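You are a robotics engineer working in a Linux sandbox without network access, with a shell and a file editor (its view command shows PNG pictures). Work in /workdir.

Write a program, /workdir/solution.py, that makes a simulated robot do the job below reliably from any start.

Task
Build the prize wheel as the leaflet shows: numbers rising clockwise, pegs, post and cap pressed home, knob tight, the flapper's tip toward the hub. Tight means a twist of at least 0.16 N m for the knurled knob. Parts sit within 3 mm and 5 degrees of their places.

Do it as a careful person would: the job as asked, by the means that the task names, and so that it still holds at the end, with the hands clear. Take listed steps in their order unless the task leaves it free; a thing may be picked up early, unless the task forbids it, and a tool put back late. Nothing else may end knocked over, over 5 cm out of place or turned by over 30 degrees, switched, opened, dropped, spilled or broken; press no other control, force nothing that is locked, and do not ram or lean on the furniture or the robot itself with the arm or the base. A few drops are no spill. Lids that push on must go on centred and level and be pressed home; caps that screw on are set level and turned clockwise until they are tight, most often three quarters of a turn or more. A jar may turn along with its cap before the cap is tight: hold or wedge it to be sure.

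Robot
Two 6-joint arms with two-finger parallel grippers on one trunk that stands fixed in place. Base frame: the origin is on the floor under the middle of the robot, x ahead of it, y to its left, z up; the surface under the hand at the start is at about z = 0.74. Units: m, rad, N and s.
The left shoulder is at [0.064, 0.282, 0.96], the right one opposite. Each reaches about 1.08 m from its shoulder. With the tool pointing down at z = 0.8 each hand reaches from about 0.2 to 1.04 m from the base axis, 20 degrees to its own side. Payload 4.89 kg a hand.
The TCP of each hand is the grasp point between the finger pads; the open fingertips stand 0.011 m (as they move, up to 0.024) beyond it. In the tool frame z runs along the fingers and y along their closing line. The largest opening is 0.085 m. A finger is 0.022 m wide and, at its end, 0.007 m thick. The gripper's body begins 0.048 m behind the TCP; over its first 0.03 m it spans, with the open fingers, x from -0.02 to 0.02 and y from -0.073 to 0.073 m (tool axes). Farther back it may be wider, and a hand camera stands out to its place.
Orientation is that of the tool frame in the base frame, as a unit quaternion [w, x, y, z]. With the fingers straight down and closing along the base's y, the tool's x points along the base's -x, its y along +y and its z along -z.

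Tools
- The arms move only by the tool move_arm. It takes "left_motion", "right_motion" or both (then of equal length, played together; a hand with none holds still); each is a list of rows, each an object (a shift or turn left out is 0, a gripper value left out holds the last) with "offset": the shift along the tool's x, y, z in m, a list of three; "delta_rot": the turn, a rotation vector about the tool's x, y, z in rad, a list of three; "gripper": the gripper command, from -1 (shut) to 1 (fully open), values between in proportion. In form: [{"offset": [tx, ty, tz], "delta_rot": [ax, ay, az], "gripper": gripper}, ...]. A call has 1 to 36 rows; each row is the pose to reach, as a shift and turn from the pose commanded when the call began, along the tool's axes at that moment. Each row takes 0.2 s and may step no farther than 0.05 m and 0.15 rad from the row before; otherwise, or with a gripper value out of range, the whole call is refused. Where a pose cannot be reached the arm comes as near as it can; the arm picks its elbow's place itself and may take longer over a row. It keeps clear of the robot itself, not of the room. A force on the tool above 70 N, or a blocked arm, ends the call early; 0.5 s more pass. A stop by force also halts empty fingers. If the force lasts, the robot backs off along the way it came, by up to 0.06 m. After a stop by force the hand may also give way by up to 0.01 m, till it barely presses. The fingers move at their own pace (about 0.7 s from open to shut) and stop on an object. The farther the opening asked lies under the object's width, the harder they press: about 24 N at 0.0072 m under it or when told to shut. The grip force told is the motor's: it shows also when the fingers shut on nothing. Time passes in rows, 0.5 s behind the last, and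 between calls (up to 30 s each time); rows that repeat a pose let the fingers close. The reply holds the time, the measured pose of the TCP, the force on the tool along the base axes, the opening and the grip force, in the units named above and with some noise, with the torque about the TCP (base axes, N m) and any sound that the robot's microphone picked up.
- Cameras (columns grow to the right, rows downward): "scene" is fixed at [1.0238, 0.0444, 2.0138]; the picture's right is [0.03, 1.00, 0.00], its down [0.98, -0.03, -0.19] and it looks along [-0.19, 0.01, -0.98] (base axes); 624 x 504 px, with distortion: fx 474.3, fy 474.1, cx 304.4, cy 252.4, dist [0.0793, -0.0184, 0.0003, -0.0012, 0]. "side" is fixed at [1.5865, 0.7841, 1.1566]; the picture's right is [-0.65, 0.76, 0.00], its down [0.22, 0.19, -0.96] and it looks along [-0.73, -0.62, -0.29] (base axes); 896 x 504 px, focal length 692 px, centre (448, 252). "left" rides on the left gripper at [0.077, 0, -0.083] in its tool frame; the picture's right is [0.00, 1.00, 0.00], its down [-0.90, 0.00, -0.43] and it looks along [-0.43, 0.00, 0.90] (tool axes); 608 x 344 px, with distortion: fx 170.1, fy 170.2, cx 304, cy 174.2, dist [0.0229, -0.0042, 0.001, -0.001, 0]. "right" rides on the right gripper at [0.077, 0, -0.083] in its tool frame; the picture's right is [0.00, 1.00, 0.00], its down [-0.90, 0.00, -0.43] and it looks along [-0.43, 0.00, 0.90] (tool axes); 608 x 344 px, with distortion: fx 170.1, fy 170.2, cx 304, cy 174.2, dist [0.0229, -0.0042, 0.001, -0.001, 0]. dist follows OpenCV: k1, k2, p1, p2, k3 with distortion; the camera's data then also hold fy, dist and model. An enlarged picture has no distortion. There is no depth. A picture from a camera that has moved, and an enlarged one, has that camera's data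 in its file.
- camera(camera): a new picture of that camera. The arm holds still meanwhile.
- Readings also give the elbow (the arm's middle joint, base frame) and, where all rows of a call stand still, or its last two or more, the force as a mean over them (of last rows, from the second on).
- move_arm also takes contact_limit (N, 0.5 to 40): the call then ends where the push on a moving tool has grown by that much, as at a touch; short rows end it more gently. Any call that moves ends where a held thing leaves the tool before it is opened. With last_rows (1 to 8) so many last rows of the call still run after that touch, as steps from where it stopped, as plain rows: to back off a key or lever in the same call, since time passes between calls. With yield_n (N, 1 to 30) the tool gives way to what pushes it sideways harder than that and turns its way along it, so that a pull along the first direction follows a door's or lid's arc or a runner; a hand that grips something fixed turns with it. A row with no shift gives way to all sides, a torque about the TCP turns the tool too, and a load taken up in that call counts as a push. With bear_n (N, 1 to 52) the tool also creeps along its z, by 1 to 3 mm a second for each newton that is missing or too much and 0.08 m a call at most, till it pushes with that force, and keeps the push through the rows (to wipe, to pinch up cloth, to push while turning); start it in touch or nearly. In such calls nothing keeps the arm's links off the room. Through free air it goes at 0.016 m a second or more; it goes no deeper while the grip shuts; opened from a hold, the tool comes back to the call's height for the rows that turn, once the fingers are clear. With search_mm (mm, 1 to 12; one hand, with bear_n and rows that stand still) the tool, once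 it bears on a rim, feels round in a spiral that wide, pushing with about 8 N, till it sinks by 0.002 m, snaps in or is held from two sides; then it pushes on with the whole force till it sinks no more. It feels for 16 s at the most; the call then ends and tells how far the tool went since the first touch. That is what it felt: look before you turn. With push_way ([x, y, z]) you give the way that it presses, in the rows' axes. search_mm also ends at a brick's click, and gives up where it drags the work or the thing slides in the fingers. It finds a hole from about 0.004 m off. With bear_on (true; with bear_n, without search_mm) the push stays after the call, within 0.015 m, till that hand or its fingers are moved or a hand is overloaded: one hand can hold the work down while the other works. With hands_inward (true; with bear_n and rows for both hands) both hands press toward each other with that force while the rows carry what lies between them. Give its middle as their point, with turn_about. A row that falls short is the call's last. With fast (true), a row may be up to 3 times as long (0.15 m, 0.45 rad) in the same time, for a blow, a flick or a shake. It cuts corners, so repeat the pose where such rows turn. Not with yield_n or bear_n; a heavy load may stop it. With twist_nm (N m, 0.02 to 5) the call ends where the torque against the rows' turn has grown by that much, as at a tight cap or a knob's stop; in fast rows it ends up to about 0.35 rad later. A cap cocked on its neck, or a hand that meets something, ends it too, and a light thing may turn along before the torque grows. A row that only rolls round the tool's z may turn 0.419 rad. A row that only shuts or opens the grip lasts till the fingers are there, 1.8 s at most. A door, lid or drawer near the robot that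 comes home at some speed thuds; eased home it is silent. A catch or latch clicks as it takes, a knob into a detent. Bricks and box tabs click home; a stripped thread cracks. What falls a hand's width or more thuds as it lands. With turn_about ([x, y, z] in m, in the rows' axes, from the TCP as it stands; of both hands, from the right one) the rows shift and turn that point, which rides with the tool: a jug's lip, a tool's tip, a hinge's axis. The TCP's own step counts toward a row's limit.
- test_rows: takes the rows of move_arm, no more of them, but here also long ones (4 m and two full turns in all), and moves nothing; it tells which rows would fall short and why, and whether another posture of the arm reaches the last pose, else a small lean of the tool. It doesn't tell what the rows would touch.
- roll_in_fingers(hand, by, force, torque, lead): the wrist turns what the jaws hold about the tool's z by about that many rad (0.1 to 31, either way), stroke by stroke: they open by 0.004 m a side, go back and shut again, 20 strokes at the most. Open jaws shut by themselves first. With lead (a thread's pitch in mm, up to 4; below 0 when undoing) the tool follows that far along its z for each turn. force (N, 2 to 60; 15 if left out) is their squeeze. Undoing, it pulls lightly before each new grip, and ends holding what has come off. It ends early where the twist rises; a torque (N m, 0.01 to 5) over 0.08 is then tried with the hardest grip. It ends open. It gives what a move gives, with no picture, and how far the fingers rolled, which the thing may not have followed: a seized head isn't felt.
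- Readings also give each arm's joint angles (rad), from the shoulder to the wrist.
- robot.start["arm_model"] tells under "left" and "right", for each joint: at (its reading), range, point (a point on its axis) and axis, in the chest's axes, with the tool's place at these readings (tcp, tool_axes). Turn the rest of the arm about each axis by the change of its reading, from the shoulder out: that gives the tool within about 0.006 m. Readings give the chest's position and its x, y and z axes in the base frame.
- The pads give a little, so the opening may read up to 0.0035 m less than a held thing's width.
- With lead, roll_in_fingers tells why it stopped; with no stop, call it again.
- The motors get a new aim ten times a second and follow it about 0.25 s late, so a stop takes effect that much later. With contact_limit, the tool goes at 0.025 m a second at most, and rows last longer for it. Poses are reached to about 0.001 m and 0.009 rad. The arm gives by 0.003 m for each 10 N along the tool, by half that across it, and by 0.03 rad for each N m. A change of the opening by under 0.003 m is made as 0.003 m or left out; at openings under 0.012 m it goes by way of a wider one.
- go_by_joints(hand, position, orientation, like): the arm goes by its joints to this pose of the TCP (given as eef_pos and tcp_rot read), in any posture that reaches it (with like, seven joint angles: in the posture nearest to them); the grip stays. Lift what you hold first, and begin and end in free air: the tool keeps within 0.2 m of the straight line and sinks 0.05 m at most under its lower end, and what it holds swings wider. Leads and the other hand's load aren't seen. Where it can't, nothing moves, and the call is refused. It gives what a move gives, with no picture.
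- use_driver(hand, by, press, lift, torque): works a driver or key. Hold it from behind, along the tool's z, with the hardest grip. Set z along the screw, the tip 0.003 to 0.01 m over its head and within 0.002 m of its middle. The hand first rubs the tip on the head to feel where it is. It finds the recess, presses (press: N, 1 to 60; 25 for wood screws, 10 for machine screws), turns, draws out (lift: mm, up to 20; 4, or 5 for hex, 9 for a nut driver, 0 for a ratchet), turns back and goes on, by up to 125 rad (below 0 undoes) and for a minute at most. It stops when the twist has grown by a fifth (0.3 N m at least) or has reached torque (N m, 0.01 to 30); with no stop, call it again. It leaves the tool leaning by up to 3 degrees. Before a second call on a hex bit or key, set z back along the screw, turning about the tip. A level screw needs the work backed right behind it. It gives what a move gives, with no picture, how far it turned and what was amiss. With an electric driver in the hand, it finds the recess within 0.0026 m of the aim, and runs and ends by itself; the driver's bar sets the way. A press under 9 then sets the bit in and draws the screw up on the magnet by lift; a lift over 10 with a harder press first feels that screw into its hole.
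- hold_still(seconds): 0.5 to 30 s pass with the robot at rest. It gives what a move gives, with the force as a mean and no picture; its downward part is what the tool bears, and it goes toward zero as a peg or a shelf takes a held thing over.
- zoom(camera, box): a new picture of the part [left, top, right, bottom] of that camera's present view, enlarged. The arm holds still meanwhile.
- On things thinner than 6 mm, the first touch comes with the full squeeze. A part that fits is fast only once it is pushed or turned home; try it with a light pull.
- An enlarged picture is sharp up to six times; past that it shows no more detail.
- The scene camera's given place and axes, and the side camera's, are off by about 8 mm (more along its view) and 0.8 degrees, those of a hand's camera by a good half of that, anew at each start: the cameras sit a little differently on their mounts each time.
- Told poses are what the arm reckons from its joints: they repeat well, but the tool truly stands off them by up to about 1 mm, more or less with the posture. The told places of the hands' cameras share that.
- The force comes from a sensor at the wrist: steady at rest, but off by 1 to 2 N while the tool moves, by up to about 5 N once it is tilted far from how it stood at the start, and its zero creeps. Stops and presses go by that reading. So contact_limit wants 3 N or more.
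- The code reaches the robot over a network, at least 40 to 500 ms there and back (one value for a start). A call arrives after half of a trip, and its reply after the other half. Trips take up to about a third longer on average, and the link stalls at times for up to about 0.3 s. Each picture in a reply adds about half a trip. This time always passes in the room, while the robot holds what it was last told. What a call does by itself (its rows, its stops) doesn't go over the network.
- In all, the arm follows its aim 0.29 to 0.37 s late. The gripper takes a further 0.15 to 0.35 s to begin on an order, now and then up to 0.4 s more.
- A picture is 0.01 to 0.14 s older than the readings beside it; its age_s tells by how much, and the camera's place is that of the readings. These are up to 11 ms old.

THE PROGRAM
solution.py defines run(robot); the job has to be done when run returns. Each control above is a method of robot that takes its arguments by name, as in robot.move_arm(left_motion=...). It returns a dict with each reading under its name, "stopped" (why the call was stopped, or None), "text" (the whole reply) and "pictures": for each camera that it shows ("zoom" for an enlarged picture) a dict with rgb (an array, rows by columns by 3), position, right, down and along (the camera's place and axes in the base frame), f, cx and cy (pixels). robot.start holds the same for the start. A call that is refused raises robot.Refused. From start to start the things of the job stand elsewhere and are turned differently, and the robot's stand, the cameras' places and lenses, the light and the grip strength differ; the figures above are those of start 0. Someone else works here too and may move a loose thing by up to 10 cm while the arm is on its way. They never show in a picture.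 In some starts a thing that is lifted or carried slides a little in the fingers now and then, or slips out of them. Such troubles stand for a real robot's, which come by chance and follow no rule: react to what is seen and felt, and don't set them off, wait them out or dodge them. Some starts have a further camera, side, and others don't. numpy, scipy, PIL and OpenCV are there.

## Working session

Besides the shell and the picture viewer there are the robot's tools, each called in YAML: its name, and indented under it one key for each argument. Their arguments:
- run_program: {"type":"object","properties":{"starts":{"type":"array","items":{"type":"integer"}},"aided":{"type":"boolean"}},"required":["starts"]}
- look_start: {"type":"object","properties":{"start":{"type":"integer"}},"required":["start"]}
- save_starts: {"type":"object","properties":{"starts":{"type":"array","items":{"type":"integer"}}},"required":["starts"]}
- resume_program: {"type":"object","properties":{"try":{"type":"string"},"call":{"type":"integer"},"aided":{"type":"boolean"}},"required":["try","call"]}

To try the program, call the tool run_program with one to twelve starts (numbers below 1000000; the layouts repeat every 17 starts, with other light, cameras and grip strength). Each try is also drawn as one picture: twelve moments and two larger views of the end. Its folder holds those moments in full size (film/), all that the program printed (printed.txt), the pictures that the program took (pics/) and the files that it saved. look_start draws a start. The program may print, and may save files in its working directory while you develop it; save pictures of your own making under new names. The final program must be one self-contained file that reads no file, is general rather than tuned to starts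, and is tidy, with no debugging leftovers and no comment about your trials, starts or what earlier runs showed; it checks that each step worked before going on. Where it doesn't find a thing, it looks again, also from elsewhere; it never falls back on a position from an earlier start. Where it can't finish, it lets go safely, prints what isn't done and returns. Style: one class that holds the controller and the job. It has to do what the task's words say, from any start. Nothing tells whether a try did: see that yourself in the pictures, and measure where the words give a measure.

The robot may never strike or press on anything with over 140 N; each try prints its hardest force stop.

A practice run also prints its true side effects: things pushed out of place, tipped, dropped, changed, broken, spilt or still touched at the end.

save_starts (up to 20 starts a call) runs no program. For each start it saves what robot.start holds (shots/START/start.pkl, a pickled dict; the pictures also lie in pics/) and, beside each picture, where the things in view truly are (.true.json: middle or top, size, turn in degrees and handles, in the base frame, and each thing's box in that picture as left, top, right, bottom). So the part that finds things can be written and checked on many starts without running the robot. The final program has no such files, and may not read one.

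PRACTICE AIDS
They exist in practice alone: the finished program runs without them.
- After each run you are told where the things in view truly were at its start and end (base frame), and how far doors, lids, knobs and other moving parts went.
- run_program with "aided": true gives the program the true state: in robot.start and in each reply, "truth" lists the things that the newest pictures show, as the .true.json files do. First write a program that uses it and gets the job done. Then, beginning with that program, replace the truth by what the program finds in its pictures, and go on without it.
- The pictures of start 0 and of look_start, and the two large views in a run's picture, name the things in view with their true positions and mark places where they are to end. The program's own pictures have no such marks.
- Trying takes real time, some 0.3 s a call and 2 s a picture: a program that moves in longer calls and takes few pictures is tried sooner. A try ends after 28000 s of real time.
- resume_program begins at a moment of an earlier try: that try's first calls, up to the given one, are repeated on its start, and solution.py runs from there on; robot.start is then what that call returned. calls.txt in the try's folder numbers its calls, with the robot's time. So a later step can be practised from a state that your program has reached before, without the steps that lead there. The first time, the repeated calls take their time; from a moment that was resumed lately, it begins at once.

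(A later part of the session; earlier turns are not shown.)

```bash
cd /workdir && cat src/f_find.py && cat offl.py && cat t_work.py && sed -n 1,60p runs/058_start267/calls.txt | tr '\n' ';'
```

```text
    # ------------------------------------------------------------ finding things on the table

    def chart(self, views, atop):
        """The table from above: each cell's colour against that of the bare table around it."""
        cells = np.c_[grid(*map(np.arange, CHART_SIZE)) * CELL + CHART_CORNER, np.full(np.prod(CHART_SIZE), CHART_LEVEL)]
        total = np.zeros((*CHART_SIZE, 4), np.float32)
        for view in views:
            pixels = self.project(view, cells).reshape(*CHART_SIZE, 2).astype(np.float32)
            weight = np.clip(np.minimum(pixels, view.size - 1 - pixels).min(-1), 0, 99).astype(np.float32)
            weight *= (view.f / norm(cells - view.pose[:3, 3]).reshape(CHART_SIZE) * MM) ** 4
            weight[self.shadow(view.arms, view.pose[:3, 3], 3)] = 0
            total += np.dstack([cv2.remap(view.rgb, pixels, None, cv2.INTER_LINEAR), weight > 0]) * weight[..., None]
        shown = total[..., 3] > 0
        light = np.log(np.maximum(total[..., :3], 1e-15) / np.maximum(total[..., 3:], 1e-12)) / GAMMA
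        smooth = cv2.GaussianBlur(light, (0, 0), 0.8)
        slope = np.hypot(cv2.Sobel(smooth, -1, 1, 0), cv2.Sobel(smooth, -1, 0, 1)).max(-1) / 8
        flat = cv2.morphologyEx(np.uint8(shown & (slope < 0.02)), cv2.MORPH_OPEN, np.ones((5, 5), np.uint8))
        limits = self.table if self.table is not None else self.extent(flat)
        rim = 20 * MM * views[0].handheld  # in a grazing view the table's edge passes for things
        top = ((cells[:, :2] >= limits[0] + rim) & (cells[:, :2] < limits[1] - rim)).all(1).reshape(CHART_SIZE)
        bare = self.largest(flat & top)
        known = np.dstack([light, np.ones(CHART_SIZE, np.float32)]) * bare[..., None] + (0, 0, 0, 1e-9)
        around = cv2.GaussianBlur(known, (0, 0), 6) + 0.02 * cv2.GaussianBlur(known, (0, 0), 20) \
            + 1e-4 * known.mean((0, 1))
        return Record(tones=(light - around[..., :3] / around[..., 3:]) @ TONE_PLANES.T, free=top & shown,
                      views=views, limits=limits, atop=atop)

    def extent(self, flat):
        """The near and far corners of the table top, which is the largest wide patch of even colour."""
        bare = self.largest(cv2.morphologyEx(flat, cv2.MORPH_OPEN, np.ones((11, 11), np.uint8)))
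        limits = [np.flatnonzero(count >= 0.25 * count.max())[[0, -1]] for count in (bare.sum(1), bare.sum(0))]
        return np.array(limits).T * CELL + CHART_CORNER

    @staticmethod
    def largest(mask):
        _, labels, sizes, _ = cv2.connectedComponentsWithStats(np.uint8(mask), connectivity=4)
        return labels == 1 + np.r_[sizes[1:, cv2.CC_STAT_AREA], 0].argmax()

    @staticmethod
    def shadow(solids, eye, border=0):
        """The chart's cells that the solids cover, as seen from the eye."""
        mask = np.zeros(CHART_SIZE, np.uint8)
        for s in solids:
            rays = s.corners - eye
            flat = eye[:2] + rays[:, :2] * (eye[2] - CHART_LEVEL) / np.maximum(-rays[:, 2:], 0.01)
            cells = np.int32(np.round(8 * (flat - CHART_CORNER)[:, ::-1] / CELL))
            cv2.fillConvexPoly(mask, cv2.convexHull(np.ascontiguousarray(cells)), 1, shift=3)
        return cv2.dilate(mask, np.ones((2 * border + 1,) * 2, np.uint8)) > 0

    @staticmethod
    def likeness(tones, colour):
        middle, spread = COLOURS[colour]
        return np.float32(1 / (1 + (((tones - middle) / spread) ** 2).sum(-1) ** 2))

    def spots(self, chart, sort):
        """The free places whose colours best fill the sort's outline and end there: poses and merits."""
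        like = self.likeness(chart.tones, sort.colour) * chart.free
        solids = placed(sort.body.solids, sort.rest)
        half = int(sort.radius / CELL) + 6
        patch = cv2.boxFilter(like, -1, (half, half))
        rows, columns = np.nonzero(patch >= 0.2 * patch.max())
        first = np.maximum([rows.min() - half, columns.min() - half], 0)
        like, taken = (np.float32(a[first[0]:rows.max() + half, first[1]:columns.max() + half]) for a in (like, ~chart.free))
        best, angles = np.zeros_like(like), np.zeros_like(like)
        for spin in spins(sort.turns):
            inside = np.zeros((2 * half + 1,) * 2, np.uint8)
            for s in placed(solids, spin):
                cells = np.int32(np.round(8 * (s.corners[:, 1::-1] / CELL + half)))
                cv2.fillConvexPoly(inside, cv2.convexHull(np.ascontiguousarray(cells)), 1, shift=3)
            border = cv2.dilate(inside, np.ones((7, 7), np.uint8)) - inside
            kernel = np.float32(inside / inside.sum() - 0.7 * border / border.sum())
            merit = cv2.filter2D(like, -1, kernel, borderType=cv2.BORDER_CONSTANT) \
                - cv2.filter2D(taken, -1, np.float32(0.3 * border / border.sum()))
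            angles[merit > best], best = heading(spin), np.maximum(merit, best)
        found = []
        while len(found) < (8 if sort.turns == 1 or sort is KINDS["rack"] else 3) and best.max() > 0.12:
            _, merit, _, cell = cv2.minMaxLoc(best)
            place = shift(*(CHART_CORNER + (first + cell[::-1]) * CELL), TABLE)
            found.append((place @ turn(z=angles[cell[::-1]]) @ sort.rest, merit))
            cv2.circle(best, cell, half - 3, 0, -1)
        return found

    def spot_leaflet(self, chart):
        """The leaflet's foot is the straight edge that its bluish paper turns toward the base."""
        paper = np.uint8((chart.tones[..., 1:].sum(-1) < -0.06) & chart.free)
        for change, size in ((cv2.MORPH_OPEN, 2), (cv2.MORPH_CLOSE, 5)):
            paper = cv2.morphologyEx(paper, change, np.ones((size, size), np.uint8))
        outline = cv2.findContours(np.uint8(self.largest(paper)), cv2.RETR_EXTERNAL, cv2.CHAIN_APPROX_NONE)[0]
        points = np.vstack(outline or [np.zeros((1, 1, 2))])[:, 0, ::-1] * CELL + CHART_CORNER
        facing = np.arctan2(*(self.things["base"].T[:2, 3] - points.mean(0))[::-1])
        lines = []
        for angle in facing + span(40 * DEG, 0.5 * DEG):
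            ahead = points @ polar(1, angle)
            lines += [(angle, points[np.abs(ahead - level) < 3 * MM]) for level in ahead.max() - np.arange(40) * CELL]
        angle, foot = max(lines, key=lambda line: len(line[1]))
        middle = np.percentile(foot, (2, 98), axis=0).mean(0)
        return shift(*middle, TABLE) @ turn(z=angle) @ LEAN, len(foot) * CELL / 0.42

    def best_view(self, views, T, radius):
        """The most enlarged view that shows this much around T, else the one that shows the most."""
        def worth(view):
            pixel, scale = self.project(view, T[:3, 3]), view.f / norm(T[:3, 3] - view.pose[:3, 3])
            room = np.minimum(pixel, view.size - pixel).min() / scale
            return min(room, radius), round(np.log(scale), 1), room
        return max(views, key=worth)

    def settled(self, name, sort, T):
        """How a part comes to rest that is let down at T, on the table or on whatever other things are there."""
        spot = T @ inverse(sort.rest)
        spot = shift(*spot[:2, 3], TABLE) @ turn(z=heading(spot))
        points = carry(spot @ sort.rest, sort.body.edges[:, :3]) - spot[:3, 3]
        points = np.vstack([points * (share, share, 1) for share in (0.9, 0.6, 0.3)])
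        under = [s for other, thing in self.things.items() if other != name for s in placed(thing.sort.body.solids, thing.T)]
        needed = heights(under, points[:, :2] + spot[:2, 3]) - points[:, 2]
        slopes = grid(*[span(0.36, 0.02)] * 2)
        lifts = (needed - slopes @ points[:, :2].T).max(1)
        k = (lifts + 1 * MM * norm(slopes)).argmin()
        return nudged(spot, np.r_[0, 0, lifts[k] + 0.5 * MM, slopes[k, 1], -slopes[k, 0], 0]) @ sort.rest

    def raised(self, name, sort, T, eye):
        """The poses in which a part may rest on other things if, to the eye, it seems to lie on the table at T."""
        sight, found = (eye - T[:3, 3]) / (eye[2] - T[2, 3]), []
        for level in (15 * MM, 40 * MM, 60 * MM):
            for _ in range(2):
                there = self.settled(name, sort, shift(*level * sight) @ T)
                level = (there - T)[2, 3]
            if level < HIGHEST_PERCH and all(norm((there - other)[:3, 3]) > 2 * MM for other in found):
                found.append(there)
        return found

    def guesses(self, chart, name, sort):
        """Poses at which the chart may show a thing, with their merits."""
        if name == "leaflet":
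            return [self.spot_leaflet(chart)]
        found = [(T, merit) for spot, merit in self.spots(chart, sort) for T in self.either_way(sort, spot)]
        if chart.atop:
            return [(T, merit) for spot, merit in found for T in self.raised(name, sort, spot, chart.views[0].pose[:3, 3])]
        if sort is KINDS["post"] and "rack" in self.things:
            found += [(self.things["rack"].T @ shift(end * (POST_IN_RACK + off) * MM) @ sort.rest, 0.6)
                      for end, off in grid((-1, 1), span(15, 5))]
        return found

    @staticmethod
    def either_way(sort, T):
        """A pose and, for a part that lies on its side, the pose with the ends changed."""
        return T @ inverse(sort.rest) @ spins(2 if sort.lying else 1) @ sort.rest

    def find(self, chart, name, ghosts, lenience):
        """Looks for a thing in the free part of the chart, but not at the ghosts. Returns its pose, or None."""
        fits = [(1.35 - lenience, None)]
        for sort in self.sorts(name):
            for T, merit in self.guesses(chart, name, sort):
                view = self.best_view(chart.views, T, min(sort.radius, 0.06 if name == "rack" else 0.22))
                view.screens = self.solids(without=[name])
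                slide = np.clip(0.15 * sort.radius, 3 * MM, 20 * MM)
                T, support = self.match(view, sort.body, T, slide, 0 if sort.turns == 1 else 2.5 / sort.turns)
                support += self.contrast(view, sort.body, T)
                self.note("find", name, merit, support, T)
                small = min(17 * MM / sort.radius, 1)  # shadows pass for small things more easily
                if all(norm(ghost - T[:3, 3]) > 6 * MM for ghost in ghosts):
                    fits.append((support + 0.5 * merit - 0.35 * small, T))
        return max(fits, key=lambda fit: fit[0])[1]

    def strike_out(self, chart, name):
        """Takes a known thing off the chart. For a search atop things, cells of another colour stay."""
        thing = self.things[name]
        plain = not (chart.atop and thing.sort.colour) or self.likeness(chart.tones, thing.sort.colour) > 0.5
        for eye in {tuple(view.pose[:3, 3]) for view in chart.views}:
            chart.free &= ~(self.shadow(thing.solids, np.array(eye), 1) & plain)

    def chart_things(self, views, names, ghosts=(), lenience=0.0, atop=False):
        """Finds the named things, the large ones first, beside all others or atop them. Returns the chart."""
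        chart = self.chart(views, atop)
        for name in names:
            self.things.pop(name, None)
        for name in self.things:
            self.strike_out(chart, name)
        for name in [name for name in KINDS if name in names]:
            T = self.find(chart, name, ghosts, lenience)
            if T is not None:
                self.set_thing(name, T)
                self.strike_out(chart, name)
        return chart

import pickle,time,sys,glob
from mont import mont
exec(''.join(open(f).read() for f in sorted(glob.glob('/workdir/src/[a-y]_*.py'))))
class V(WheelBuilder):
    def __init__(self): self.things={}; self.leaflet_place=None; self.base_shift=np.zeros(3); self.ghosts=[]; self.home=set(); self.notes=[]; self.held=None; self.doubt=0; self.table=None; self.chance=np.random.default_rng(0)
    def note(self,*a): self.notes.append(a)
np.set_printoptions(precision=3,suppress=True,linewidth=160)
def to8(im): return np.clip(np.maximum(im,0)**(1/GAMMA)*255-14,0,255).astype(np.uint8)[:,:,::-1].copy()
def replay(f):
    keep,name,T,things,held,tools=pickle.load(open(f,'rb'))
    v=Record(**keep); v.rgb=v.rgb.astype(np.float32)
    S=V()
    for n,(t,seat) in things.items(): S.set_thing(n,t,seat)
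    S.held=held and Record(**held); S.tools=tools
    return S,v,name,T
def draw(S,v,body,T,im=None,col=(255,0,255)):
    if im is None: im=to8(v.rgb)
    for p in S.seen_edges(v,body,T)[1]: cv2.circle(im,(int(p[0]*16),int(p[1]*16)),10,col,-1,cv2.LINE_AA,4)
    return im
def state(f):
    S=V(); d=pickle.load(open(f,'rb')); things=d.pop('things'); vars(S).update(d)
    for n,(T,seat) in things.items(): S.set_thing(n,T,seat)
    return S
def put(S,hand,T):
    S.reading[hand+'_eef_pos']=T[:3,3]; S.reading[hand+'_tcp_rot']=np.roll(Rotation.from_matrix(T[:3,:3]).as_quat(),1)
import json,os
def overviews(run):
    """[(camera, [pictures])] of each overview that a run took"""
    fs=sorted(glob.glob(f'runs/{run}/pics/*.json'),key=lambda f:int(os.path.basename(f).split('_')[0])); out=[]
    for k,f in enumerate(fs):
        n,c=os.path.basename(f)[:-5].split('_')
        if int(n)>0 and c!='zoom': out.append((c,fs[k:k+10]))
    return out
def views_of(S,cam,fs):
    vs=[]
    for f in fs:
        d=json.load(open(f)); d['rgb']=cv2.imread(f[:-5]+'.png')[:,:,::-1]
        v=S.view_of(d); v.pose=v.told@S.trim[cam]; v.handheld=cam!="scene"
        if cam=='scene': v.arms=[x for h in HANDS for x in placed(HAND,PARKED[h])]
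        else: v.arms=placed(fingers(OPEN),v.told@inverse(S.mount[cam]))
        vs.append(v)
    return vs
def chart_image(S,chart,z=2):
    im=np.clip(np.exp(chart.tones@np.linalg.inv(TONE_PLANES).T)*150,0,255).astype(np.uint8)[:,:,::-1].copy()
    im=cv2.resize(im,None,fx=z,fy=z,interpolation=cv2.INTER_CUBIC); eye=chart.views[0].pose[:3,3]
    for n,th in S.things.items():
        p,_=outline_of(KINDS[n].body,carry(inverse(th.T),eye)); p=carry(th.T,p); r=p-eye
        q=(eye[:2]+r[:,:2]*(eye[2]-CHART_LEVEL)/-r[:,2:]-CHART_CORNER)/CELL*z+0.5
        for a in q[::2]: cv2.circle(im,(int(a[1]*16),int(a[0]*16)),10,(255,0,255),-1,cv2.LINE_AA,4)
    return im
from offl import *
import re
rng=np.random.default_rng(1)
for run in sorted(glob.glob('runs/05[05]_*')):
    run=run[5:]
    fs=sorted(glob.glob(f'runs/{run}/pics/*.json'),key=lambda f:int(os.path.basename(f).split('_')[0]))
    sts=sorted(glob.glob(f'runs/{run}/state*.pkl'))
    calls=[int(m) for m in re.findall(r'\[(\d+) \d+s\] work \w+',open(f'runs/{run}/printed.txt').read())]
    idx=[k for k,f in enumerate(fs) if f.endswith('_scene.json') and k>30]
    for c,k in zip(calls,idx[-len(calls):]):
        later=[s for s in sts if int(s[-8:-4])>c]
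        if not later: continue
        S=state(later[0])
        if not S.fitted('wheel'): continue
        v=views_of(S,'scene',[fs[k-2]])[0]
        T0=S.things['wheel'].T; out=[]
        for a in (0,25,-50,130):
            S.move_thing('wheel',T0@turn(z=a*DEG))
            v.screens=S.solids(['wheel'])
            found,sup=S.match(v,WHEEL,S.things['wheel'].T,0.11,steps=25)
            out.append('%.1f'%(heading(inverse(T0)@S.wheel_turn(v,found))/DEG))
        print(run,c,sum(map(S.fitted,SEGMENTS)),'%.2f'%sup,*out,flush=True)
1 4.2 s move_arm;2 4.4 s camera;3 4.7 s zoom;4 5.0 s zoom;5 5.2 s zoom;6 5.5 s zoom;7 5.8 s zoom;8 6.1 s zoom;9 6.4 s zoom;10 6.7 s zoom;11 7.0 s zoom;12 23.6 s move_arm;13 25.6 s move_arm;14 25.8 s zoom;15 29.4 s move_arm;16 29.6 s zoom;17 33.0 s move_arm;18 33.2 s zoom;19 38.0 s move_arm;20 38.2 s zoom;21 43.5 s move_arm;22 47.7 s move_arm;23 49.7 s move_arm;24 50.1 s zoom;25 54.6 s move_arm;26 56.0 s move_arm;27 56.2 s zoom;28 60.4 s move_arm;29 60.6 s zoom;30 64.1 s move_arm;31 64.2 s zoom;32 69.0 s move_arm;33 70.2 s move_arm;34 70.4 s zoom;35 71.2 s camera;36 71.5 s zoom;37 71.7 s zoom;38 72.0 s zoom;39 72.3 s zoom;40 72.5 s zoom;41 72.8 s zoom;42 73.1 s zoom;43 73.4 s zoom;44 73.6 s zoom;45 91.1 s move_arm;46 91.3 s zoom;47 92.7 s move_arm;48 94.3 s move_arm;49 96.5 s move_arm;50 98.1 s move_arm;51 100.9 s move_arm;52 101.1 s zoom;53 103.2 s move_arm;54 103.4 s zoom;55 107.8 s move_arm;56 109.1 s move_arm;57 110.7 s move_arm;58 110.9 s zoom;59 111.4 s zoom;60 117.6 s move_arm;
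```

```bash
cd /workdir && ls runs/058_start267/pics | grep -E "scene.png" | tr '\n' ' '; echo; cat src/d_*.py | sed -n 1,220p
```

```text
000_scene.png 002_scene.png 043_scene.png 1015_scene.png 1060_scene.png 486_scene.png 666_scene.png 714_scene.png 761_scene.png 806_scene.png 851_scene.png 896_scene.png 914_scene.png 937_scene.png 969_scene.png 
    # ------------------------------------------------------------ the arms and the room around them

    @staticmethod
    def joints_for(hand, tools):
        """Pan, lift, elbow, pitch, bend and roll that give the tool these poses, elbow up."""
        x, z, place = (tools[..., :3, k] * MIRROR[hand] for k in (0, 2, 3))
        wrist = place - HAND_LENGTH * z - SHOULDER
        pan = np.arctan2(wrist[..., 1], wrist[..., 0]) - np.arcsin(WRIST_ASIDE / np.maximum(norm(wrist[..., :2]), WRIST_ASIDE))
        out = np.stack([np.cos(pan), np.sin(pan), 0 * pan], -1)
        bend = np.arccos(np.clip((z * np.cross(UP, out)).sum(-1), -1, 1))
        pitch = np.arctan2(-(z * out).sum(-1), -z[..., 2])
        back = np.sin(pitch)[..., None] * UP - np.cos(pitch)[..., None] * out
        far, high = ((wrist + WRIST_LINK * back) * out).sum(-1), wrist[..., 2] + WRIST_LINK * back[..., 2]
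        elbow = np.arccos(np.clip((far ** 2 + high ** 2 - UPPER_ARM ** 2 - FOREARM ** 2) / (2 * UPPER_ARM * FOREARM), -1, 1))
        lift = np.arctan2(far, high) - np.arctan2(FOREARM * np.sin(elbow), UPPER_ARM + FOREARM * np.cos(elbow))
        roll = np.arctan2((z * np.cross(back, x)).sum(-1), (back * x).sum(-1))
        return np.stack([pan, lift, elbow, pitch, bend, roll], -1)

    @staticmethod
    def arm_at(hand, joints):
        """The tool's poses at rows of joints, and the centres of the spheres that fill the arm."""
        (s1, s2, _, s4, s5, s6), (c1, c2, _, c4, c5, c6) = np.sin(joints).T[..., None], np.cos(joints).T[..., None]
        slope = joints[:, 1:3].sum(1)[:, None]
        out, aside = np.c_[c1, s1, 0 * c1], np.c_[-s1, c1, 0 * c1]
        upper, fore = UPPER_ARM * (s2 * out + c2 * UP), FOREARM * (np.sin(slope) * out + np.cos(slope) * UP)
        link = c4 * out - s4 * UP
        z = c5 * aside - s5 * (s4 * out + c4 * UP)
        x = -c6 * link - s6 * np.cross(z, link)
        limbs = np.stack([upper, fore, aside, WRIST_LINK * link], 1)
        place = SHOULDER + upper + fore + WRIST_ASIDE * aside + WRIST_LINK * link + HAND_LENGTH * z
        x, z, place = (v * MIRROR[hand] for v in (x, z, place))
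        tools = np.tile(np.eye(4), (len(joints), 1, 1))
        tools[:, :3] = np.stack([x, np.cross(z, x), z, place], -1)
        return tools, (SHOULDER + ARM_SPHERES[:, :4] @ limbs) * MIRROR[hand]

    def in_range(self, joints):
        return ((joints > JOINT_LIMITS[0]) & (joints < JOINT_LIMITS[1])).all(-1)

    def solids(self, without=()):
        return [s for name, thing in self.things.items() if name not in without for s in thing.solids]

    def room(self, hand, tools, spheres, solids, most=12 * MM):
        """The free room around each sphere of the hand and the arm, at each pose of the tool."""
        centres = np.concatenate([spheres[:, :3] @ tools[:, :3, :3].transpose(0, 2, 1) + tools[:, None, :3, 3],
                                  self.arm_at(hand, self.joints_for(hand, tools))[1]], 1)
        radii = np.r_[spheres[:, 3], ARM_SPHERES[:, 4]]
        room = gaps(solids + BODY[hand], centres.reshape(-1, 3), np.tile(radii, len(tools)), most).reshape(centres.shape[:2])
        over_table = centres[..., 2] - radii - TABLE - np.where(radii > 40 * MM, 15 * MM, 0)
        return np.where((over_table < 0) | (radii > 20 * MM), np.minimum(room, over_table), room)

    def effort(self, hand, tools, width, solids):
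        """How awkward it is to bring the tool straight down to each pose; infinite where it can't be done."""
        joints, above = self.joints_for(hand, tools), self.joints_for(hand, shift(z=HOVER) @ tools)
        able = self.in_range(joints) & self.in_range(above) & (np.abs(joints - above)[:, 5] < 1)
        cost = np.full(len(tools), np.inf)
        if able.any():
            spheres = hand_spheres(width)
            wanted = np.r_[np.maximum(2 * MM + 0.08 * norm(spheres[:, :3]), 5 * MM), [26 * MM] * len(ARM_SPHERES)]
            room = self.room(hand, tools[able], spheres, solids, 26 * MM)
            tight = np.maximum(1 - room / wanted, 0) ** 3
            _, _, elbow, _, bend, roll = joints[able].T
            posture = 0.02 * roll ** 2 + 0.3 * (bend - np.pi / 2) ** 2 + 2 * np.maximum(elbow - 2.2, 0) \
                + 2 * np.maximum(0.55 - np.minimum(elbow, above[able, 2]), 0)
            blocked = (room < np.where(wanted > 20 * MM, -9 * MM, 0.8 * MM)).any(1)
            cost[able] = np.where(blocked, np.inf, posture + 0.1 * tight.sum(1) + 1.5 * tight[:, wanted > 8 * MM].max(1)
                                  + GRAZE_COST * (room.min(1) < 0.8 * MM))
        return cost + 0.4 * self.doubt * self.chance.random(len(cost))

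    def possible(self, hand, tool, width, solids):
        """Whether a pose that differs a little from the planned one will still do."""
        room = self.room(hand, tool[None], hand_spheres(width), solids)
        return self.in_range(self.joints_for(hand, tool)) and room.min() > -4 * MM

    @staticmethod
    def line(start, goal):
        twist = twist_between(start, goal)
        count = int(max(norm(twist[:3]) / (5 * MM), norm(twist[3:]) / 0.03)) + 1
        return np.array([nudged(start, twist * k / count) for k in range(count + 1)])

    def column(self, hand, tool, height):
        """The joints that raise the tool to a height: straight up, but inward where the arm is too short."""
        joints = self.joints_for(hand, self.line(tool, shift(z=max(height - tool[2, 3], 0)) @ tool))
        joints[:, 1:3] += np.maximum(min(0.3, joints[0, 2]) - joints[:, 2:3], 0) * (-0.48, 1)
        return joints

    def load_spheres(self):
        """Spheres, in the tool's frame, around the part that is held."""
        edges = KINDS[self.held.name].body.edges[:, :3]
        points = carry(self.held.grip, edges[::len(edges) // 100 + 1])
        return np.c_[points, np.full(len(points), 1 * MM)]

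    def route(self, hand, goal, width):
        """The lowest free way to the goal: up, over by the joints, and down."""
        start, spheres, solids = self.tool(hand), hand_spheres(width), self.solids()
        if self.held and self.held.hand == hand:
            spheres, solids = np.vstack([spheres, self.load_spheres()]), self.solids([self.held.name])
        ways = []
        for height in TABLE + np.array([0.0, 0.1, 0.13, 0.16, 0.2, 0.25, 0.31, 0.38, 0.45]):
            up, down = self.column(hand, start, height), self.column(hand, goal, height)[::-1]
            count = int(np.abs(down[0] - up[-1]) @ (1, 0.7, 0.5, 0.4, 0.3, 0.15) / 0.012) + 2
            way = self.arm_at(hand, np.vstack([up, np.linspace(up[-1], down[0], count), down]))[0]
            room = self.room(hand, way, spheres, solids + GROUND, WAY_ROOM).min(1)
            gone = np.r_[0, np.cumsum(norm(np.diff(way[:, :3, 3], axis=0)))]
            wanted = np.minimum(np.minimum(room[0] + 0.1 * gone, room[-1] + 0.1 * (gone[-1] - gone)), WAY_ROOM)
            ways.append(((room - wanted).min(), room.min() - min(room[0], room[-1], 3 * MM), way))
            if ways[-1][0] > -2 * MM:
                return way
        _, spare, way = max(ways, key=lambda entry: entry[1] + 0.1 * entry[0])
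        if spare < -2 * MM:
            raise Trouble(f"the {hand} hand has no free way")
        return way
```

```bash
cd /workdir && ls src; grep -n "BASE\b\|SOCKET\|MAST" src/*.py | cut -c1-200; sed -n 1,140p src/c_link.py
```

```text
a_head.py
b_kit.py
c_link.py
d_arm.py
e_fit.py
f_find.py
g_plan.py
h_eye.py
i_job.py
z_dev.py
src/b_kit.py:57:SOCKET, PEG_CIRCLE, SEGMENT_CIRCLE, POST_IN_RACK = 142, 109.4, 73, 112.5
src/b_kit.py:60:BASE = joined(lathe([(94, 0), (95, 1), (95, 10), (94.4, 11.4), (93, 12)]),
src/b_kit.py:62:              lathe([(18, 0), (18, 21), (17, 22)], (SOCKET, 0)), ring(4.3, 22, (SOCKET, 0)),
src/b_kit.py:141:MAST = ["post", "flapper", "cap"]
src/b_kit.py:143:    base=kind(BASE, "enamel", 24),
src/b_kit.py:178:    post=("base", shift(SOCKET * MM, 0, 21.5 * MM) @ ROUND),
src/h_eye.py:32:                rows, miss, weight = self.edge_rows(view, BASE, guess, 3 if found else reach)
src/h_eye.py:71:            T = self.match(view, BASE, T, 15 * MM if views else 45 * MM, 0.1, 12)[0]
src/h_eye.py:72:            T, support = self.refine([view], BASE, T, np.diag([8 * MM] * 3 + [0.02] * 3), (8, 6, 4, 3, 2))
src/h_eye.py:98:        seen = self.match(close, BASE, seen, 25 * MM, 0.1, 12)[0]
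src/h_eye.py:99:        seen = self.refine([close], BASE, seen, np.diag([0.01, 0.01, 0.03, 0, 0, 0.05]), (8, 6, 4, 3, 2))[0]
src/h_eye.py:134:            self.set_thing("base", self.match(view, BASE, self.things["base"].T, 3 * MM, np.pi)[0])
src/h_eye.py:303:        if name in MAST:
src/h_eye.py:304:            base, arm, riders = self.things["base"].T, shift(SOCKET * MM), MAST[:MAST.index(name)]
src/h_eye.py:305:            body = joined(BASE, *[moved(KINDS[rider].body, inverse(base) @ self.things[rider].T) for rider in riders])

class Trouble(Exception):
    """A step did not work out."""


SETBACKS = Trouble, LookupError, ValueError  # a step may also count on a thing or a choice that is no longer there


class WheelBuilder:
    """The controller and the job."""

    def __init__(self, robot):
        self.robot = robot
        self.reading = dict(robot.start)
        self.lens = {camera: self.view_of(robot.start["pictures"][camera]) for camera in ("scene", *HANDS)}
        self.mount = {hand: inverse(self.tool(hand)) @ self.lens[hand].told for hand in HANDS}
        self.trim = dict.fromkeys(self.lens, np.eye(4))  # from each camera's told pose to its true one
        self.unloaded = dict.fromkeys(HANDS, np.zeros(3))  # the force that each hand reads in free air
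        self.things = {}
        self.held = None
        self.home = set()  # the parts that are pressed or screwed home
        self.focus = None  # the part that is being fitted or pressed
        self.leaflet_place = None  # where it stood before it was slid aside
        self.base_shift = np.zeros(3)  # how far the base has been slid
        self.table = None
        self.ghosts = []  # places where a close look did not bear the scene camera out
        self.doubt = 0  # setbacks since the last progress; they make the planner try other ways
        self.chance = np.random.default_rng(0)

    def set_thing(self, name, T, seat=None):
        """Records where a thing is. A seat is its pose on the thing that carries it."""
        skirt = SKIRT if name == "wheel" and seat is not None else []
        sort = self.sort_at(name, T)
        self.things[name] = Record(T=T, seat=seat, sort=sort, solids=placed(sort.body.solids + skirt, T))
        for other, thing in self.things.items():
            if thing.seat is not None and SEATS[other][0] == name:
                self.set_thing(other, T @ thing.seat, thing.seat)

    def move_thing(self, name, T):
        seat = self.things[name].seat
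        self.set_thing(name, T, seat if seat is None else inverse(self.things[SEATS[name][0]].T) @ T)

    def loose(self):
        return [name for name in SEATS if name in self.things and not self.fitted(name)]

    def forget(self, name):
        self.things.pop(name, None)
        self.home.discard(name)

    def fitted(self, name):
        return name in self.things and self.things[name].seat is not None

    def perched(self, name):
        """Whether a part lies loose on top of other things."""
        return name in self.loose() and (self.things[name].T @ inverse(self.things[name].sort.rest))[2, 3] > TABLE + 2.5 * MM

    @staticmethod
    def sort_at(name, T):
        return min([KINDS[name], *FALLEN.get(name, ())], key=lambda sort: abs(sort.rest[2, 2] - T[2, 2]))

    def sorts(self, name):
        """The ways in which a loose part may rest. It may have fallen over if its step has had a setback."""
        return [KINDS[name], *(FALLEN.get(name, ()) if self.doubt and name in self.due() else ())]

    # ------------------------------------------------------------ moving

    def call(self, control, **arguments):
        try:
            reply = getattr(self.robot, control)(**arguments)
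        except self.robot.Refused as refusal:
            raise Trouble(f"{control} was refused: {refusal}")
        self.reading.update(reply)
        if "snap" in str(reply.get("heard")):
            self.home.add(self.focus)
        if self.held:
            name, hand = self.held.name, self.held.hand
            self.set_thing(name, self.tool(hand) @ self.held.grip)
            if "left the tool" in str(reply.get("stopped")) or self.width(hand) < self.held.width - 5 * MM:
                self.note("DROP", name, self.things[name].T)
                self.held = None
                self.forget(name)
                raise Trouble(f"the {name} slipped out of the fingers")
        return reply

    def tool(self, hand):
        return pose(self.reading[hand + "_eef_pos"], Rotation.from_quat(np.roll(self.reading[hand + "_tcp_rot"], -1)).as_matrix())

    def width(self, hand):
        return self.reading[hand + "_width"]

    def force(self, hand):
        return self.reading[hand + "_force"] - self.unloaded[hand]

    def rows(self, hand, tools, width=None):
        local = inverse(self.tool(hand)) @ np.array(tools)
        grip = {} if width is None else dict(gripper=float(np.clip(2 * width / OPEN - 1, -1, 1)))
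        return [dict(offset=T[:3, 3].tolist(), delta_rot=w.tolist(), **grip) for T, w in zip(local, rotvec(local))]

    def move(self, hand, tools, width=None, **options):
        """Plays one row for each pose. Returns whether a touch ended it, as was asked."""
        stopped = self.call("move_arm", **{hand + "_motion": self.rows(hand, tools, width)}, **options)["stopped"]
        if stopped and "as was asked" not in stopped and "search_mm" not in options:
            raise Trouble(f"the {hand} hand was {stopped}")
        return bool(stopped)

    def follow(self, hand, way, width=None, pace=1.0, **options):
        """Moves the tool along a list of close poses. Returns whether a touch ended it."""
        way = np.array(way)
        steps = np.maximum(norm(np.diff(way[:, :3, 3], axis=0)) / ROW_SHIFT,
                           norm(rotvec(way[1:] @ np.linalg.inv(way[:-1]))) / ROW_TURN) / pace
        done = np.r_[0, np.cumsum(steps + 1e-9)]
        marks = np.interp(np.linspace(0, done[-1], int(done[-1]) + 2)[1:], done, np.arange(len(way)))
        tools = [nudged(way[k], twist_between(way[k], way[k + 1]) * (mark - k))
                 for mark, k in zip(marks, np.minimum(np.int32(marks), len(way) - 2))]
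        while tools:
            near = norm(rotvec(inverse(self.tool(hand)) @ np.array(tools[:35]))) < 2.0
            count = np.r_[near, False].argmin()
            batch, tools = tools[:count], tools[count:]
            if self.move(hand, batch + batch[-1:], width, **options):
                return True
            if norm(self.tool(hand)[:3, 3] - batch[-1][:3, 3]) > 8 * MM and not options:
                raise Trouble(f"the {hand} hand fell short")
        return False

    def slide(self, hand, goal, width=None, **options):
        """Moves the tool in a straight line. Returns whether a touch ended it."""
        return self.follow(hand, self.line(self.tool(hand), goal), width, **options)

    def go(self, hand, way, width=None, pace=1.0):
        """Moves the tool through free air, along a way or straight to a pose."""
        self.follow(hand, way if way.ndim == 3 else self.line(self.tool(hand), way), width, pace)
        self.unloaded[hand] = np.array(self.reading[hand + "_force"])

    def grip(self, hand, width):
        self.move(hand, [self.tool(hand)], width)

    def relax(self, hand):
        """Takes back the push of the arm, which gives like a spring."""
        for _ in range(3):
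            if norm(self.force(hand)) > 3:
```

```bash
cd /workdir && cat src/e_fit.py; sed -n 55,70p src/b_kit.py; sed -n 138,185p src/b_kit.py; P=runs/058_start267/pics; ls $P | grep -E "^(48[2-7]|04[0-3]|66[3-6])_" | tr '\n' ' '
```

```text
    # ------------------------------------------------------------ fitting shapes to pictures

    @staticmethod
    def view_of(picture):
        """A picture as a pinhole view with smooth, nearly linear colours."""
        rgb, f = np.asarray(picture["rgb"], np.uint8), float(picture["f"])
        if picture.get("dist") is not None:
            K = np.array([[f, 0, picture["cx"]], [0, picture.get("fy", f), picture["cy"]], [0, 0, 1]])
            rgb = cv2.undistort(rgb, K, np.asarray(picture["dist"], float), None, K * [[1], [f / K[1, 1]], [1]])
        rgb = cv2.GaussianBlur(((rgb.astype(np.float32) + DARK) / 255) ** GAMMA, (0, 0), 0.8)
        axes = Rotation.from_matrix(np.array([picture["right"], picture["down"], picture["along"]]).T)
        told = pose(picture["position"], axes.as_matrix())
        centre = np.array([picture["cx"], picture["cy"] * f / picture.get("fy", f)]) + PIXEL_SHIFT
        return Record(rgb=rgb, told=told, pose=told, f=f, centre=centre, size=np.array(rgb.shape[1::-1]),
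                      arms=[], screens=[])

    @staticmethod
    def project(view, points):
        local = (points - view.pose[:3, 3]) @ view.pose[:3, :3]
        return view.centre + view.f * local[..., :2] / np.maximum(local[..., 2:], 1e-3)

    @staticmethod
    def sample(image, pixels):
        flat = np.asarray(pixels, np.float32).reshape(-1, 2)
        square = np.resize(flat, (len(flat) // 512 + 1, 512, 2))
        values = cv2.remap(image, square, None, cv2.INTER_LINEAR, borderMode=cv2.BORDER_REPLICATE)
        return values.reshape(-1, *image.shape[2:])[:len(flat)].reshape(*pixels.shape[:-1], *image.shape[2:])

    def seen_edges(self, view, body, T):
        """The shape's edge points that the view should show, their pixels and edge normals."""
        eye = view.pose[:3, 3]
        points, tangents = outline_of(body, carry(inverse(T), eye))
        points, tangents = carry(T, points), tangents @ T[:3, :3].T
        pixels = self.project(view, points)
        keep = (pixels > 4).all(1) & (pixels < view.size - 5).all(1)
        keep[keep] = ~hidden(view.screens, points[keep], eye)
        keep[keep] = ~hidden(view.arms, eye + 1.4 * (points[keep] - eye), eye)  # also before the fingers' own edges
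        points, pixels = points[keep], pixels[keep]
        along = unit(self.project(view, points + tangents[keep] * 1e-4) - pixels)
        return points, pixels, along[:, ::-1] * (1, -1)

    def edge_rows(self, view, body, T, reach):
        """How a twist of the shape moves its edges, how far the picture's lie off them, and their weights."""
        points, pixels, normals = self.seen_edges(view, body, T)
        if len(points) < 12:
            return np.zeros((0, 6)), np.zeros(0), np.zeros(0)
        steps = np.arange(-reach - 2, reach + 3)
        line = pixels[:, None] + normals[:, None] * steps[:, None]
        along = normals[:, None, ::-1] * (1, -1)
        profile = sum(self.sample(view.rgb, line + along * k) for k in (-1.5, 0, 1.5))
        profile = profile / profile.mean(1, keepdims=True) @ COLOUR_PLANES.T / GAMMA
        slope = norm(profile[:, 2:] - profile[:, :-2]) / 2
        before, middle, after = slope[:, :-2], slope[:, 1:-1], slope[:, 2:]
        peak = (middle >= before) & (middle > after) & (middle > EDGE_FLOOR)
        merit = peak * np.sqrt(middle) * np.exp(-0.5 * (steps[2:-2] / (0.7 * reach)) ** 2)
        index = np.arange(len(points)), merit.argmax(1)
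        a, b, c = before[index], middle[index], after[index]
        miss = steps[2:-2][index[1]] + 0.5 * (a - c) / np.minimum(a - 2 * b + c, -1e-9)
        weight = peak[index] * b / (b + 2 * EDGE_FLOOR)
        local = (points - view.pose[:3, 3]) @ view.pose[:3, :3]
        pull = np.c_[normals, -(normals * local[:, :2]).sum(1) / local[:, 2]] * view.f / local[:, 2:]
        pull = pull @ view.pose[:3, :3].T
        return np.c_[pull, np.cross(points - T[:3, 3], pull)], np.where(peak[index], miss, 0), weight

    @staticmethod
    def robust_step(rows, miss, weight, amounts, reach):
        """The change of the amounts, each likely within one, that best explains the misses."""
        step = np.zeros(len(amounts))
        for _ in range(4):
            w = weight / (1 + ((miss - rows @ step) / (0.4 * reach)) ** 2)
            step = np.linalg.solve(rows.T @ (rows * w[:, None]) + np.eye(len(step)), rows.T @ (w * miss) - amounts)
        return step

    def refine(self, views, body, T, freedom, reaches=(6, 4, 3, 2, 2)):
        """Fits the shape's pose to the edges. The rows of freedom are the likely twists.

        Returns the pose and how well the pictures bear it out, from 0 to 1."""
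        amounts, start, support = np.zeros(len(freedom)), T, 0.0
        for reach in reaches:
            rows, miss, weight = map(np.concatenate, zip(*[self.edge_rows(v, body, T, reach) for v in views]))
            if not len(rows):
                return start, 0.0
            rows = rows @ freedom.T
            step = self.robust_step(rows, miss, weight * min(1, 60 * len(views) / len(rows)), amounts, reach)
            amounts += step
            T = nudged(start, amounts @ freedom)
            support = float(np.mean(np.minimum(1.5 * weight, 1) * (np.abs(miss - rows @ step) < 1.5)))
        return T, support

    def sweep(self, view, body, T, twists, blur):
        """A few of T's twisted copies: those whose outlines lie on the strongest edges, the best first."""
        points, _, normals = self.seen_edges(view, body, T)
        if len(points) < 12:
            return [T]
        pick = slice(None, None, len(points) // 120 + 1)
        arms, normals = points[pick] - T[:3, 3], normals[pick]
        turns = Rotation.from_rotvec(twists[:, 3:]).as_matrix()
        pixels = self.project(view, arms @ turns.transpose(0, 2, 1) + (T[:3, 3] + twists[:, :3])[:, None])
        smooth = np.log(cv2.GaussianBlur(view.rgb, (0, 0), blur)) @ COLOUR_PLANES.T / GAMMA
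        jump = norm(self.sample(smooth, pixels + normals * blur) - self.sample(smooth, pixels - normals * blur))
        merit, best = (jump / (jump + 0.15)).mean(1), []
        while len(best) < 4 and merit.max() > 0:
            best.append(merit.argmax())
            merit[norm(pixels - pixels[best[-1]]).mean(1) < 2.5 * blur] = 0
        return [nudged(T, twists[k]) for k in best] or [T]

    def contrast(self, view, body, T):
        """How sharply the colour changes across the shape's edges, from 0 to 1."""
        _, pixels, normals = self.seen_edges(view, body, T)
        inner, outer = (np.log(self.sample(view.rgb, pixels + side * normals)) for side in (-1.5, 1.5))
        jump = norm((outer - inner) @ COLOUR_PLANES.T) / GAMMA
        return float((jump / (jump + 0.1)).sum() / max(len(jump), 12))

    def match(self, view, body, T, slide, swing=0.0, steps=8, tries=1):
        """Finds a shape that stands within slide and swing of T, at T's height."""
        scale = view.f / norm(T[:3, 3] - view.pose[:3, 3])
        step = max(slide / steps, 1.5 / scale)
        angles = span(swing, step / norm(body.edges[:, :3]).max())
        twists = grid(span(slide, step), span(slide, step), [0], [0], [0], angles)
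        freedom = np.diag([4 * MM, 4 * MM, 0.3 * MM, 0, 0, 0.1 if swing else 0])
        return self.best_fit(view, body, [self.refine([view], body, guess, freedom, (int(1.5 * step * scale) + 1, 4, 3, 2, 2))
                                          for guess in self.sweep(view, body, T, twists, max(0.7 * step * scale, 1.2))[:tries]])

    def best_fit(self, view, body, fits):
        """Of some poses with their supports, the one that explains the most of a view."""
        return max(fits, key=lambda fit: fit[1] * len(self.seen_edges(view, body, fit[0])[0]) ** 0.5)

# ---------------------------------------------------------------- the kit (measures in mm)

SOCKET, PEG_CIRCLE, SEGMENT_CIRCLE, POST_IN_RACK = 142, 109.4, 73, 112.5
HOLES = polar(PEG_CIRCLE, np.arange(6) * 60 * DEG)

BASE = joined(lathe([(94, 0), (95, 1), (95, 10), (94.4, 11.4), (93, 12)]),
              block((80, 130), (-17.4, 17.4), (0, 12.3), crisp=False),
              lathe([(18, 0), (18, 21), (17, 22)], (SOCKET, 0)), ring(4.3, 22, (SOCKET, 0)),
              shape(solids=lathe([(92, 12), (30, 22)]).solids),
              lathe([(5, 22), (5, 72)]), lathe([(4.2, 72), (4.2, 82.5), (3, 84)]))
BEARING = joined(lathe([(23.4, 0), (24, 0.6), (24, 9.2), (23.2, 10)]), ring(23.2, 10), ring(6.7, 10))
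WHEEL = joined(lathe([(118, 0), (118, 12)], crisp=(1,)), lathe([(19, 12), (19, 23.2), (18.2, 24)]),
               ring(5.8, 24))
MOUTHS = joined(*[ring(3.1, 12, at) for at in HOLES])
RIBS = shape([moved(block((42, 98), (-1.4, 1.4), (12, 14.5), 3.0, False), spin).edges for spin in spins(6)])
SEGMENT = prism(np.vstack([polar(98.5, np.linspace(-28.8, 28.8, 13) * DEG), [(45.8, 24), (45.8, -24)]])
    + [hold for y in (-9.5, 9.5) for hold in grasps(36, 1, (90, 270), (0,), (-2, y))]
SEGMENTS = [f"segment {k + 1}" for k in range(6)]
PEGS = [f"peg {k + 1}" for k in range(6)]
MAST = ["post", "flapper", "cap"]
KINDS = dict(
    base=kind(BASE, "enamel", 24),
    wheel=kind(WHEEL, "wood", 1, grasps(38, 14)),
    rack=kind(RACK, "teak", 72),
    leaflet=kind(LEAFLET, None, 48, rest=LEAN),
    cover=kind(COVER, "black", 1, grasps(39.6, 6.8)),
    **{name: kind(SEGMENT, colour, 36, grasps(52.7, 5.5, (90, 270), at=(-0.9, 0)))
       for name, colour in zip(SEGMENTS, ("red", "yellow", "green", "white", "blue", "orange"))},
    post=kind(POST, "steel", 1, grasps(16, 27, tilts=(0, 12, 24)), rest=shift(z=15 * MM), pulls=()),
    bearing=kind(BEARING, "steel", 1, grasps(48, 1.8), grasps(48, 0.8, tilts=(38, 48), pad=4)),
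    knob=kind(KNOB, "brass", 1, grasps(32.6, 3.5), grasps(32.6, 0.8, tilts=(38, 48), pad=9)),
    flapper=kind(FLAPPER, "red", 24, grasps(21, 1.8, (0, 180))),
    cap=kind(CAP, "rubber", 1, grasps(18, 2.5), grasps(18, 0.8, tilts=(38, 48), pad=9), pulls=()),
    **dict.fromkeys(PEGS, kind(PEG, "brass", 24, PEG_HOLDS, PEG_ROUGH, tipped(5, 90, 20), pulls=())))
# The other ways in which a part may come to rest when it has fallen.
FALLEN = dict(
    post=[kind(POST, "steel", 24, grasps(16, 1, (0, 180), (0, 25, 35, 45), (6, 0)),
               [hold for x in (-10, 8) for askew in (-25, 0, 25) for hold in grasps(16, 1, (0, 180), (0, 35), (x, 0), askew)],
               tipped(8, 90, 20), pulls=())],
    knob=[kind(KNOB, "brass", 24, grasps(32.6, 6, (0, 180), (0, 45), (9, 0)), rest=tipped(16.3, 90, 8), pulls=()),
          kind(KNOB, "brass", 1, grasps(32.6, 1, tilts=(45,), pad=0), rest=tipped(0, 180, 17), righted=tipped(16.3, 90, 8))],
    flapper=[kind(FLAPPER, "red", 24, pulls=(90, 270),
                  rest=shift(-14 * MM, 5 * MM, 10.5 * MM) @ turn(y=13.8 * DEG) @ turn(x=90 * DEG))],
    cap=[kind(CAP, "rubber", 24, grasps(18, 1, (0, 180), (0, 35, 45), (5, 0)), rest=tipped(9, 90, 8), pulls=()),
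         kind(CAP, "rubber", 24, grasps(18, 1, (0, 180), (25, 35), (-1, 0), pad=0), rest=tipped(9, 139, 8), pulls=(),
              righted=tipped(9, 90, 8)),
         kind(CAP, "rubber", 1, grasps(18, 1, tilts=(45,), pad=3), rest=tipped(0, 180, 15.7), pulls=(),
              righted=tipped(9, 90, 8))])

# Where each part belongs: on which thing, and the poses in its frame that would do.
ROUND = spins(24)
SEATS = dict(
    bearing=("base", shift(z=22 * MM) @ ROUND),
    wheel=("base", shift(z=32 * MM) @ ROUND),
    cover=("base", shift(z=56 * MM) @ ROUND),
    knob=("base", shift(z=72 * MM) @ ROUND),
    post=("base", shift(SOCKET * MM, 0, 21.5 * MM) @ ROUND),
    flapper=("post", np.array([shift(z=35 * MM) @ turn(z=np.pi)])),
    cap=("post", shift(z=45 * MM) @ ROUND),
    **dict.fromkeys(SEGMENTS, ("wheel", turn(z=30 * DEG) @ spins(6) @ shift(SEGMENT_CIRCLE * MM, 0, 12 * MM))),
    **dict.fromkeys(PEGS, ("wheel", np.vstack([shift(*at * MM, 2 * MM) @ ROUND for at in HOLES]))))
# Heights over each part's seat: where it first meets a rim, under which it has gone in, to which the hand
# lowers it at most, and under which a pushing fingertip shows it to be home, if it is pressed or screwed there.
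FITTINGS = {name: Record(entry=entry * MM, within=within * MM, lowest=lowest * MM, home=home and home * MM)
042_zoom.json 042_zoom.png 043_scene.json 043_scene.png 484_zoom.json 484_zoom.png 485_zoom.json 485_zoom.png 486_scene.json 486_scene.png 487_zoom.json 487_zoom.png 664_zoom.json 664_zoom.png 665_zoom.json 665_zoom.png 666_scene.json 666_scene.png 
```

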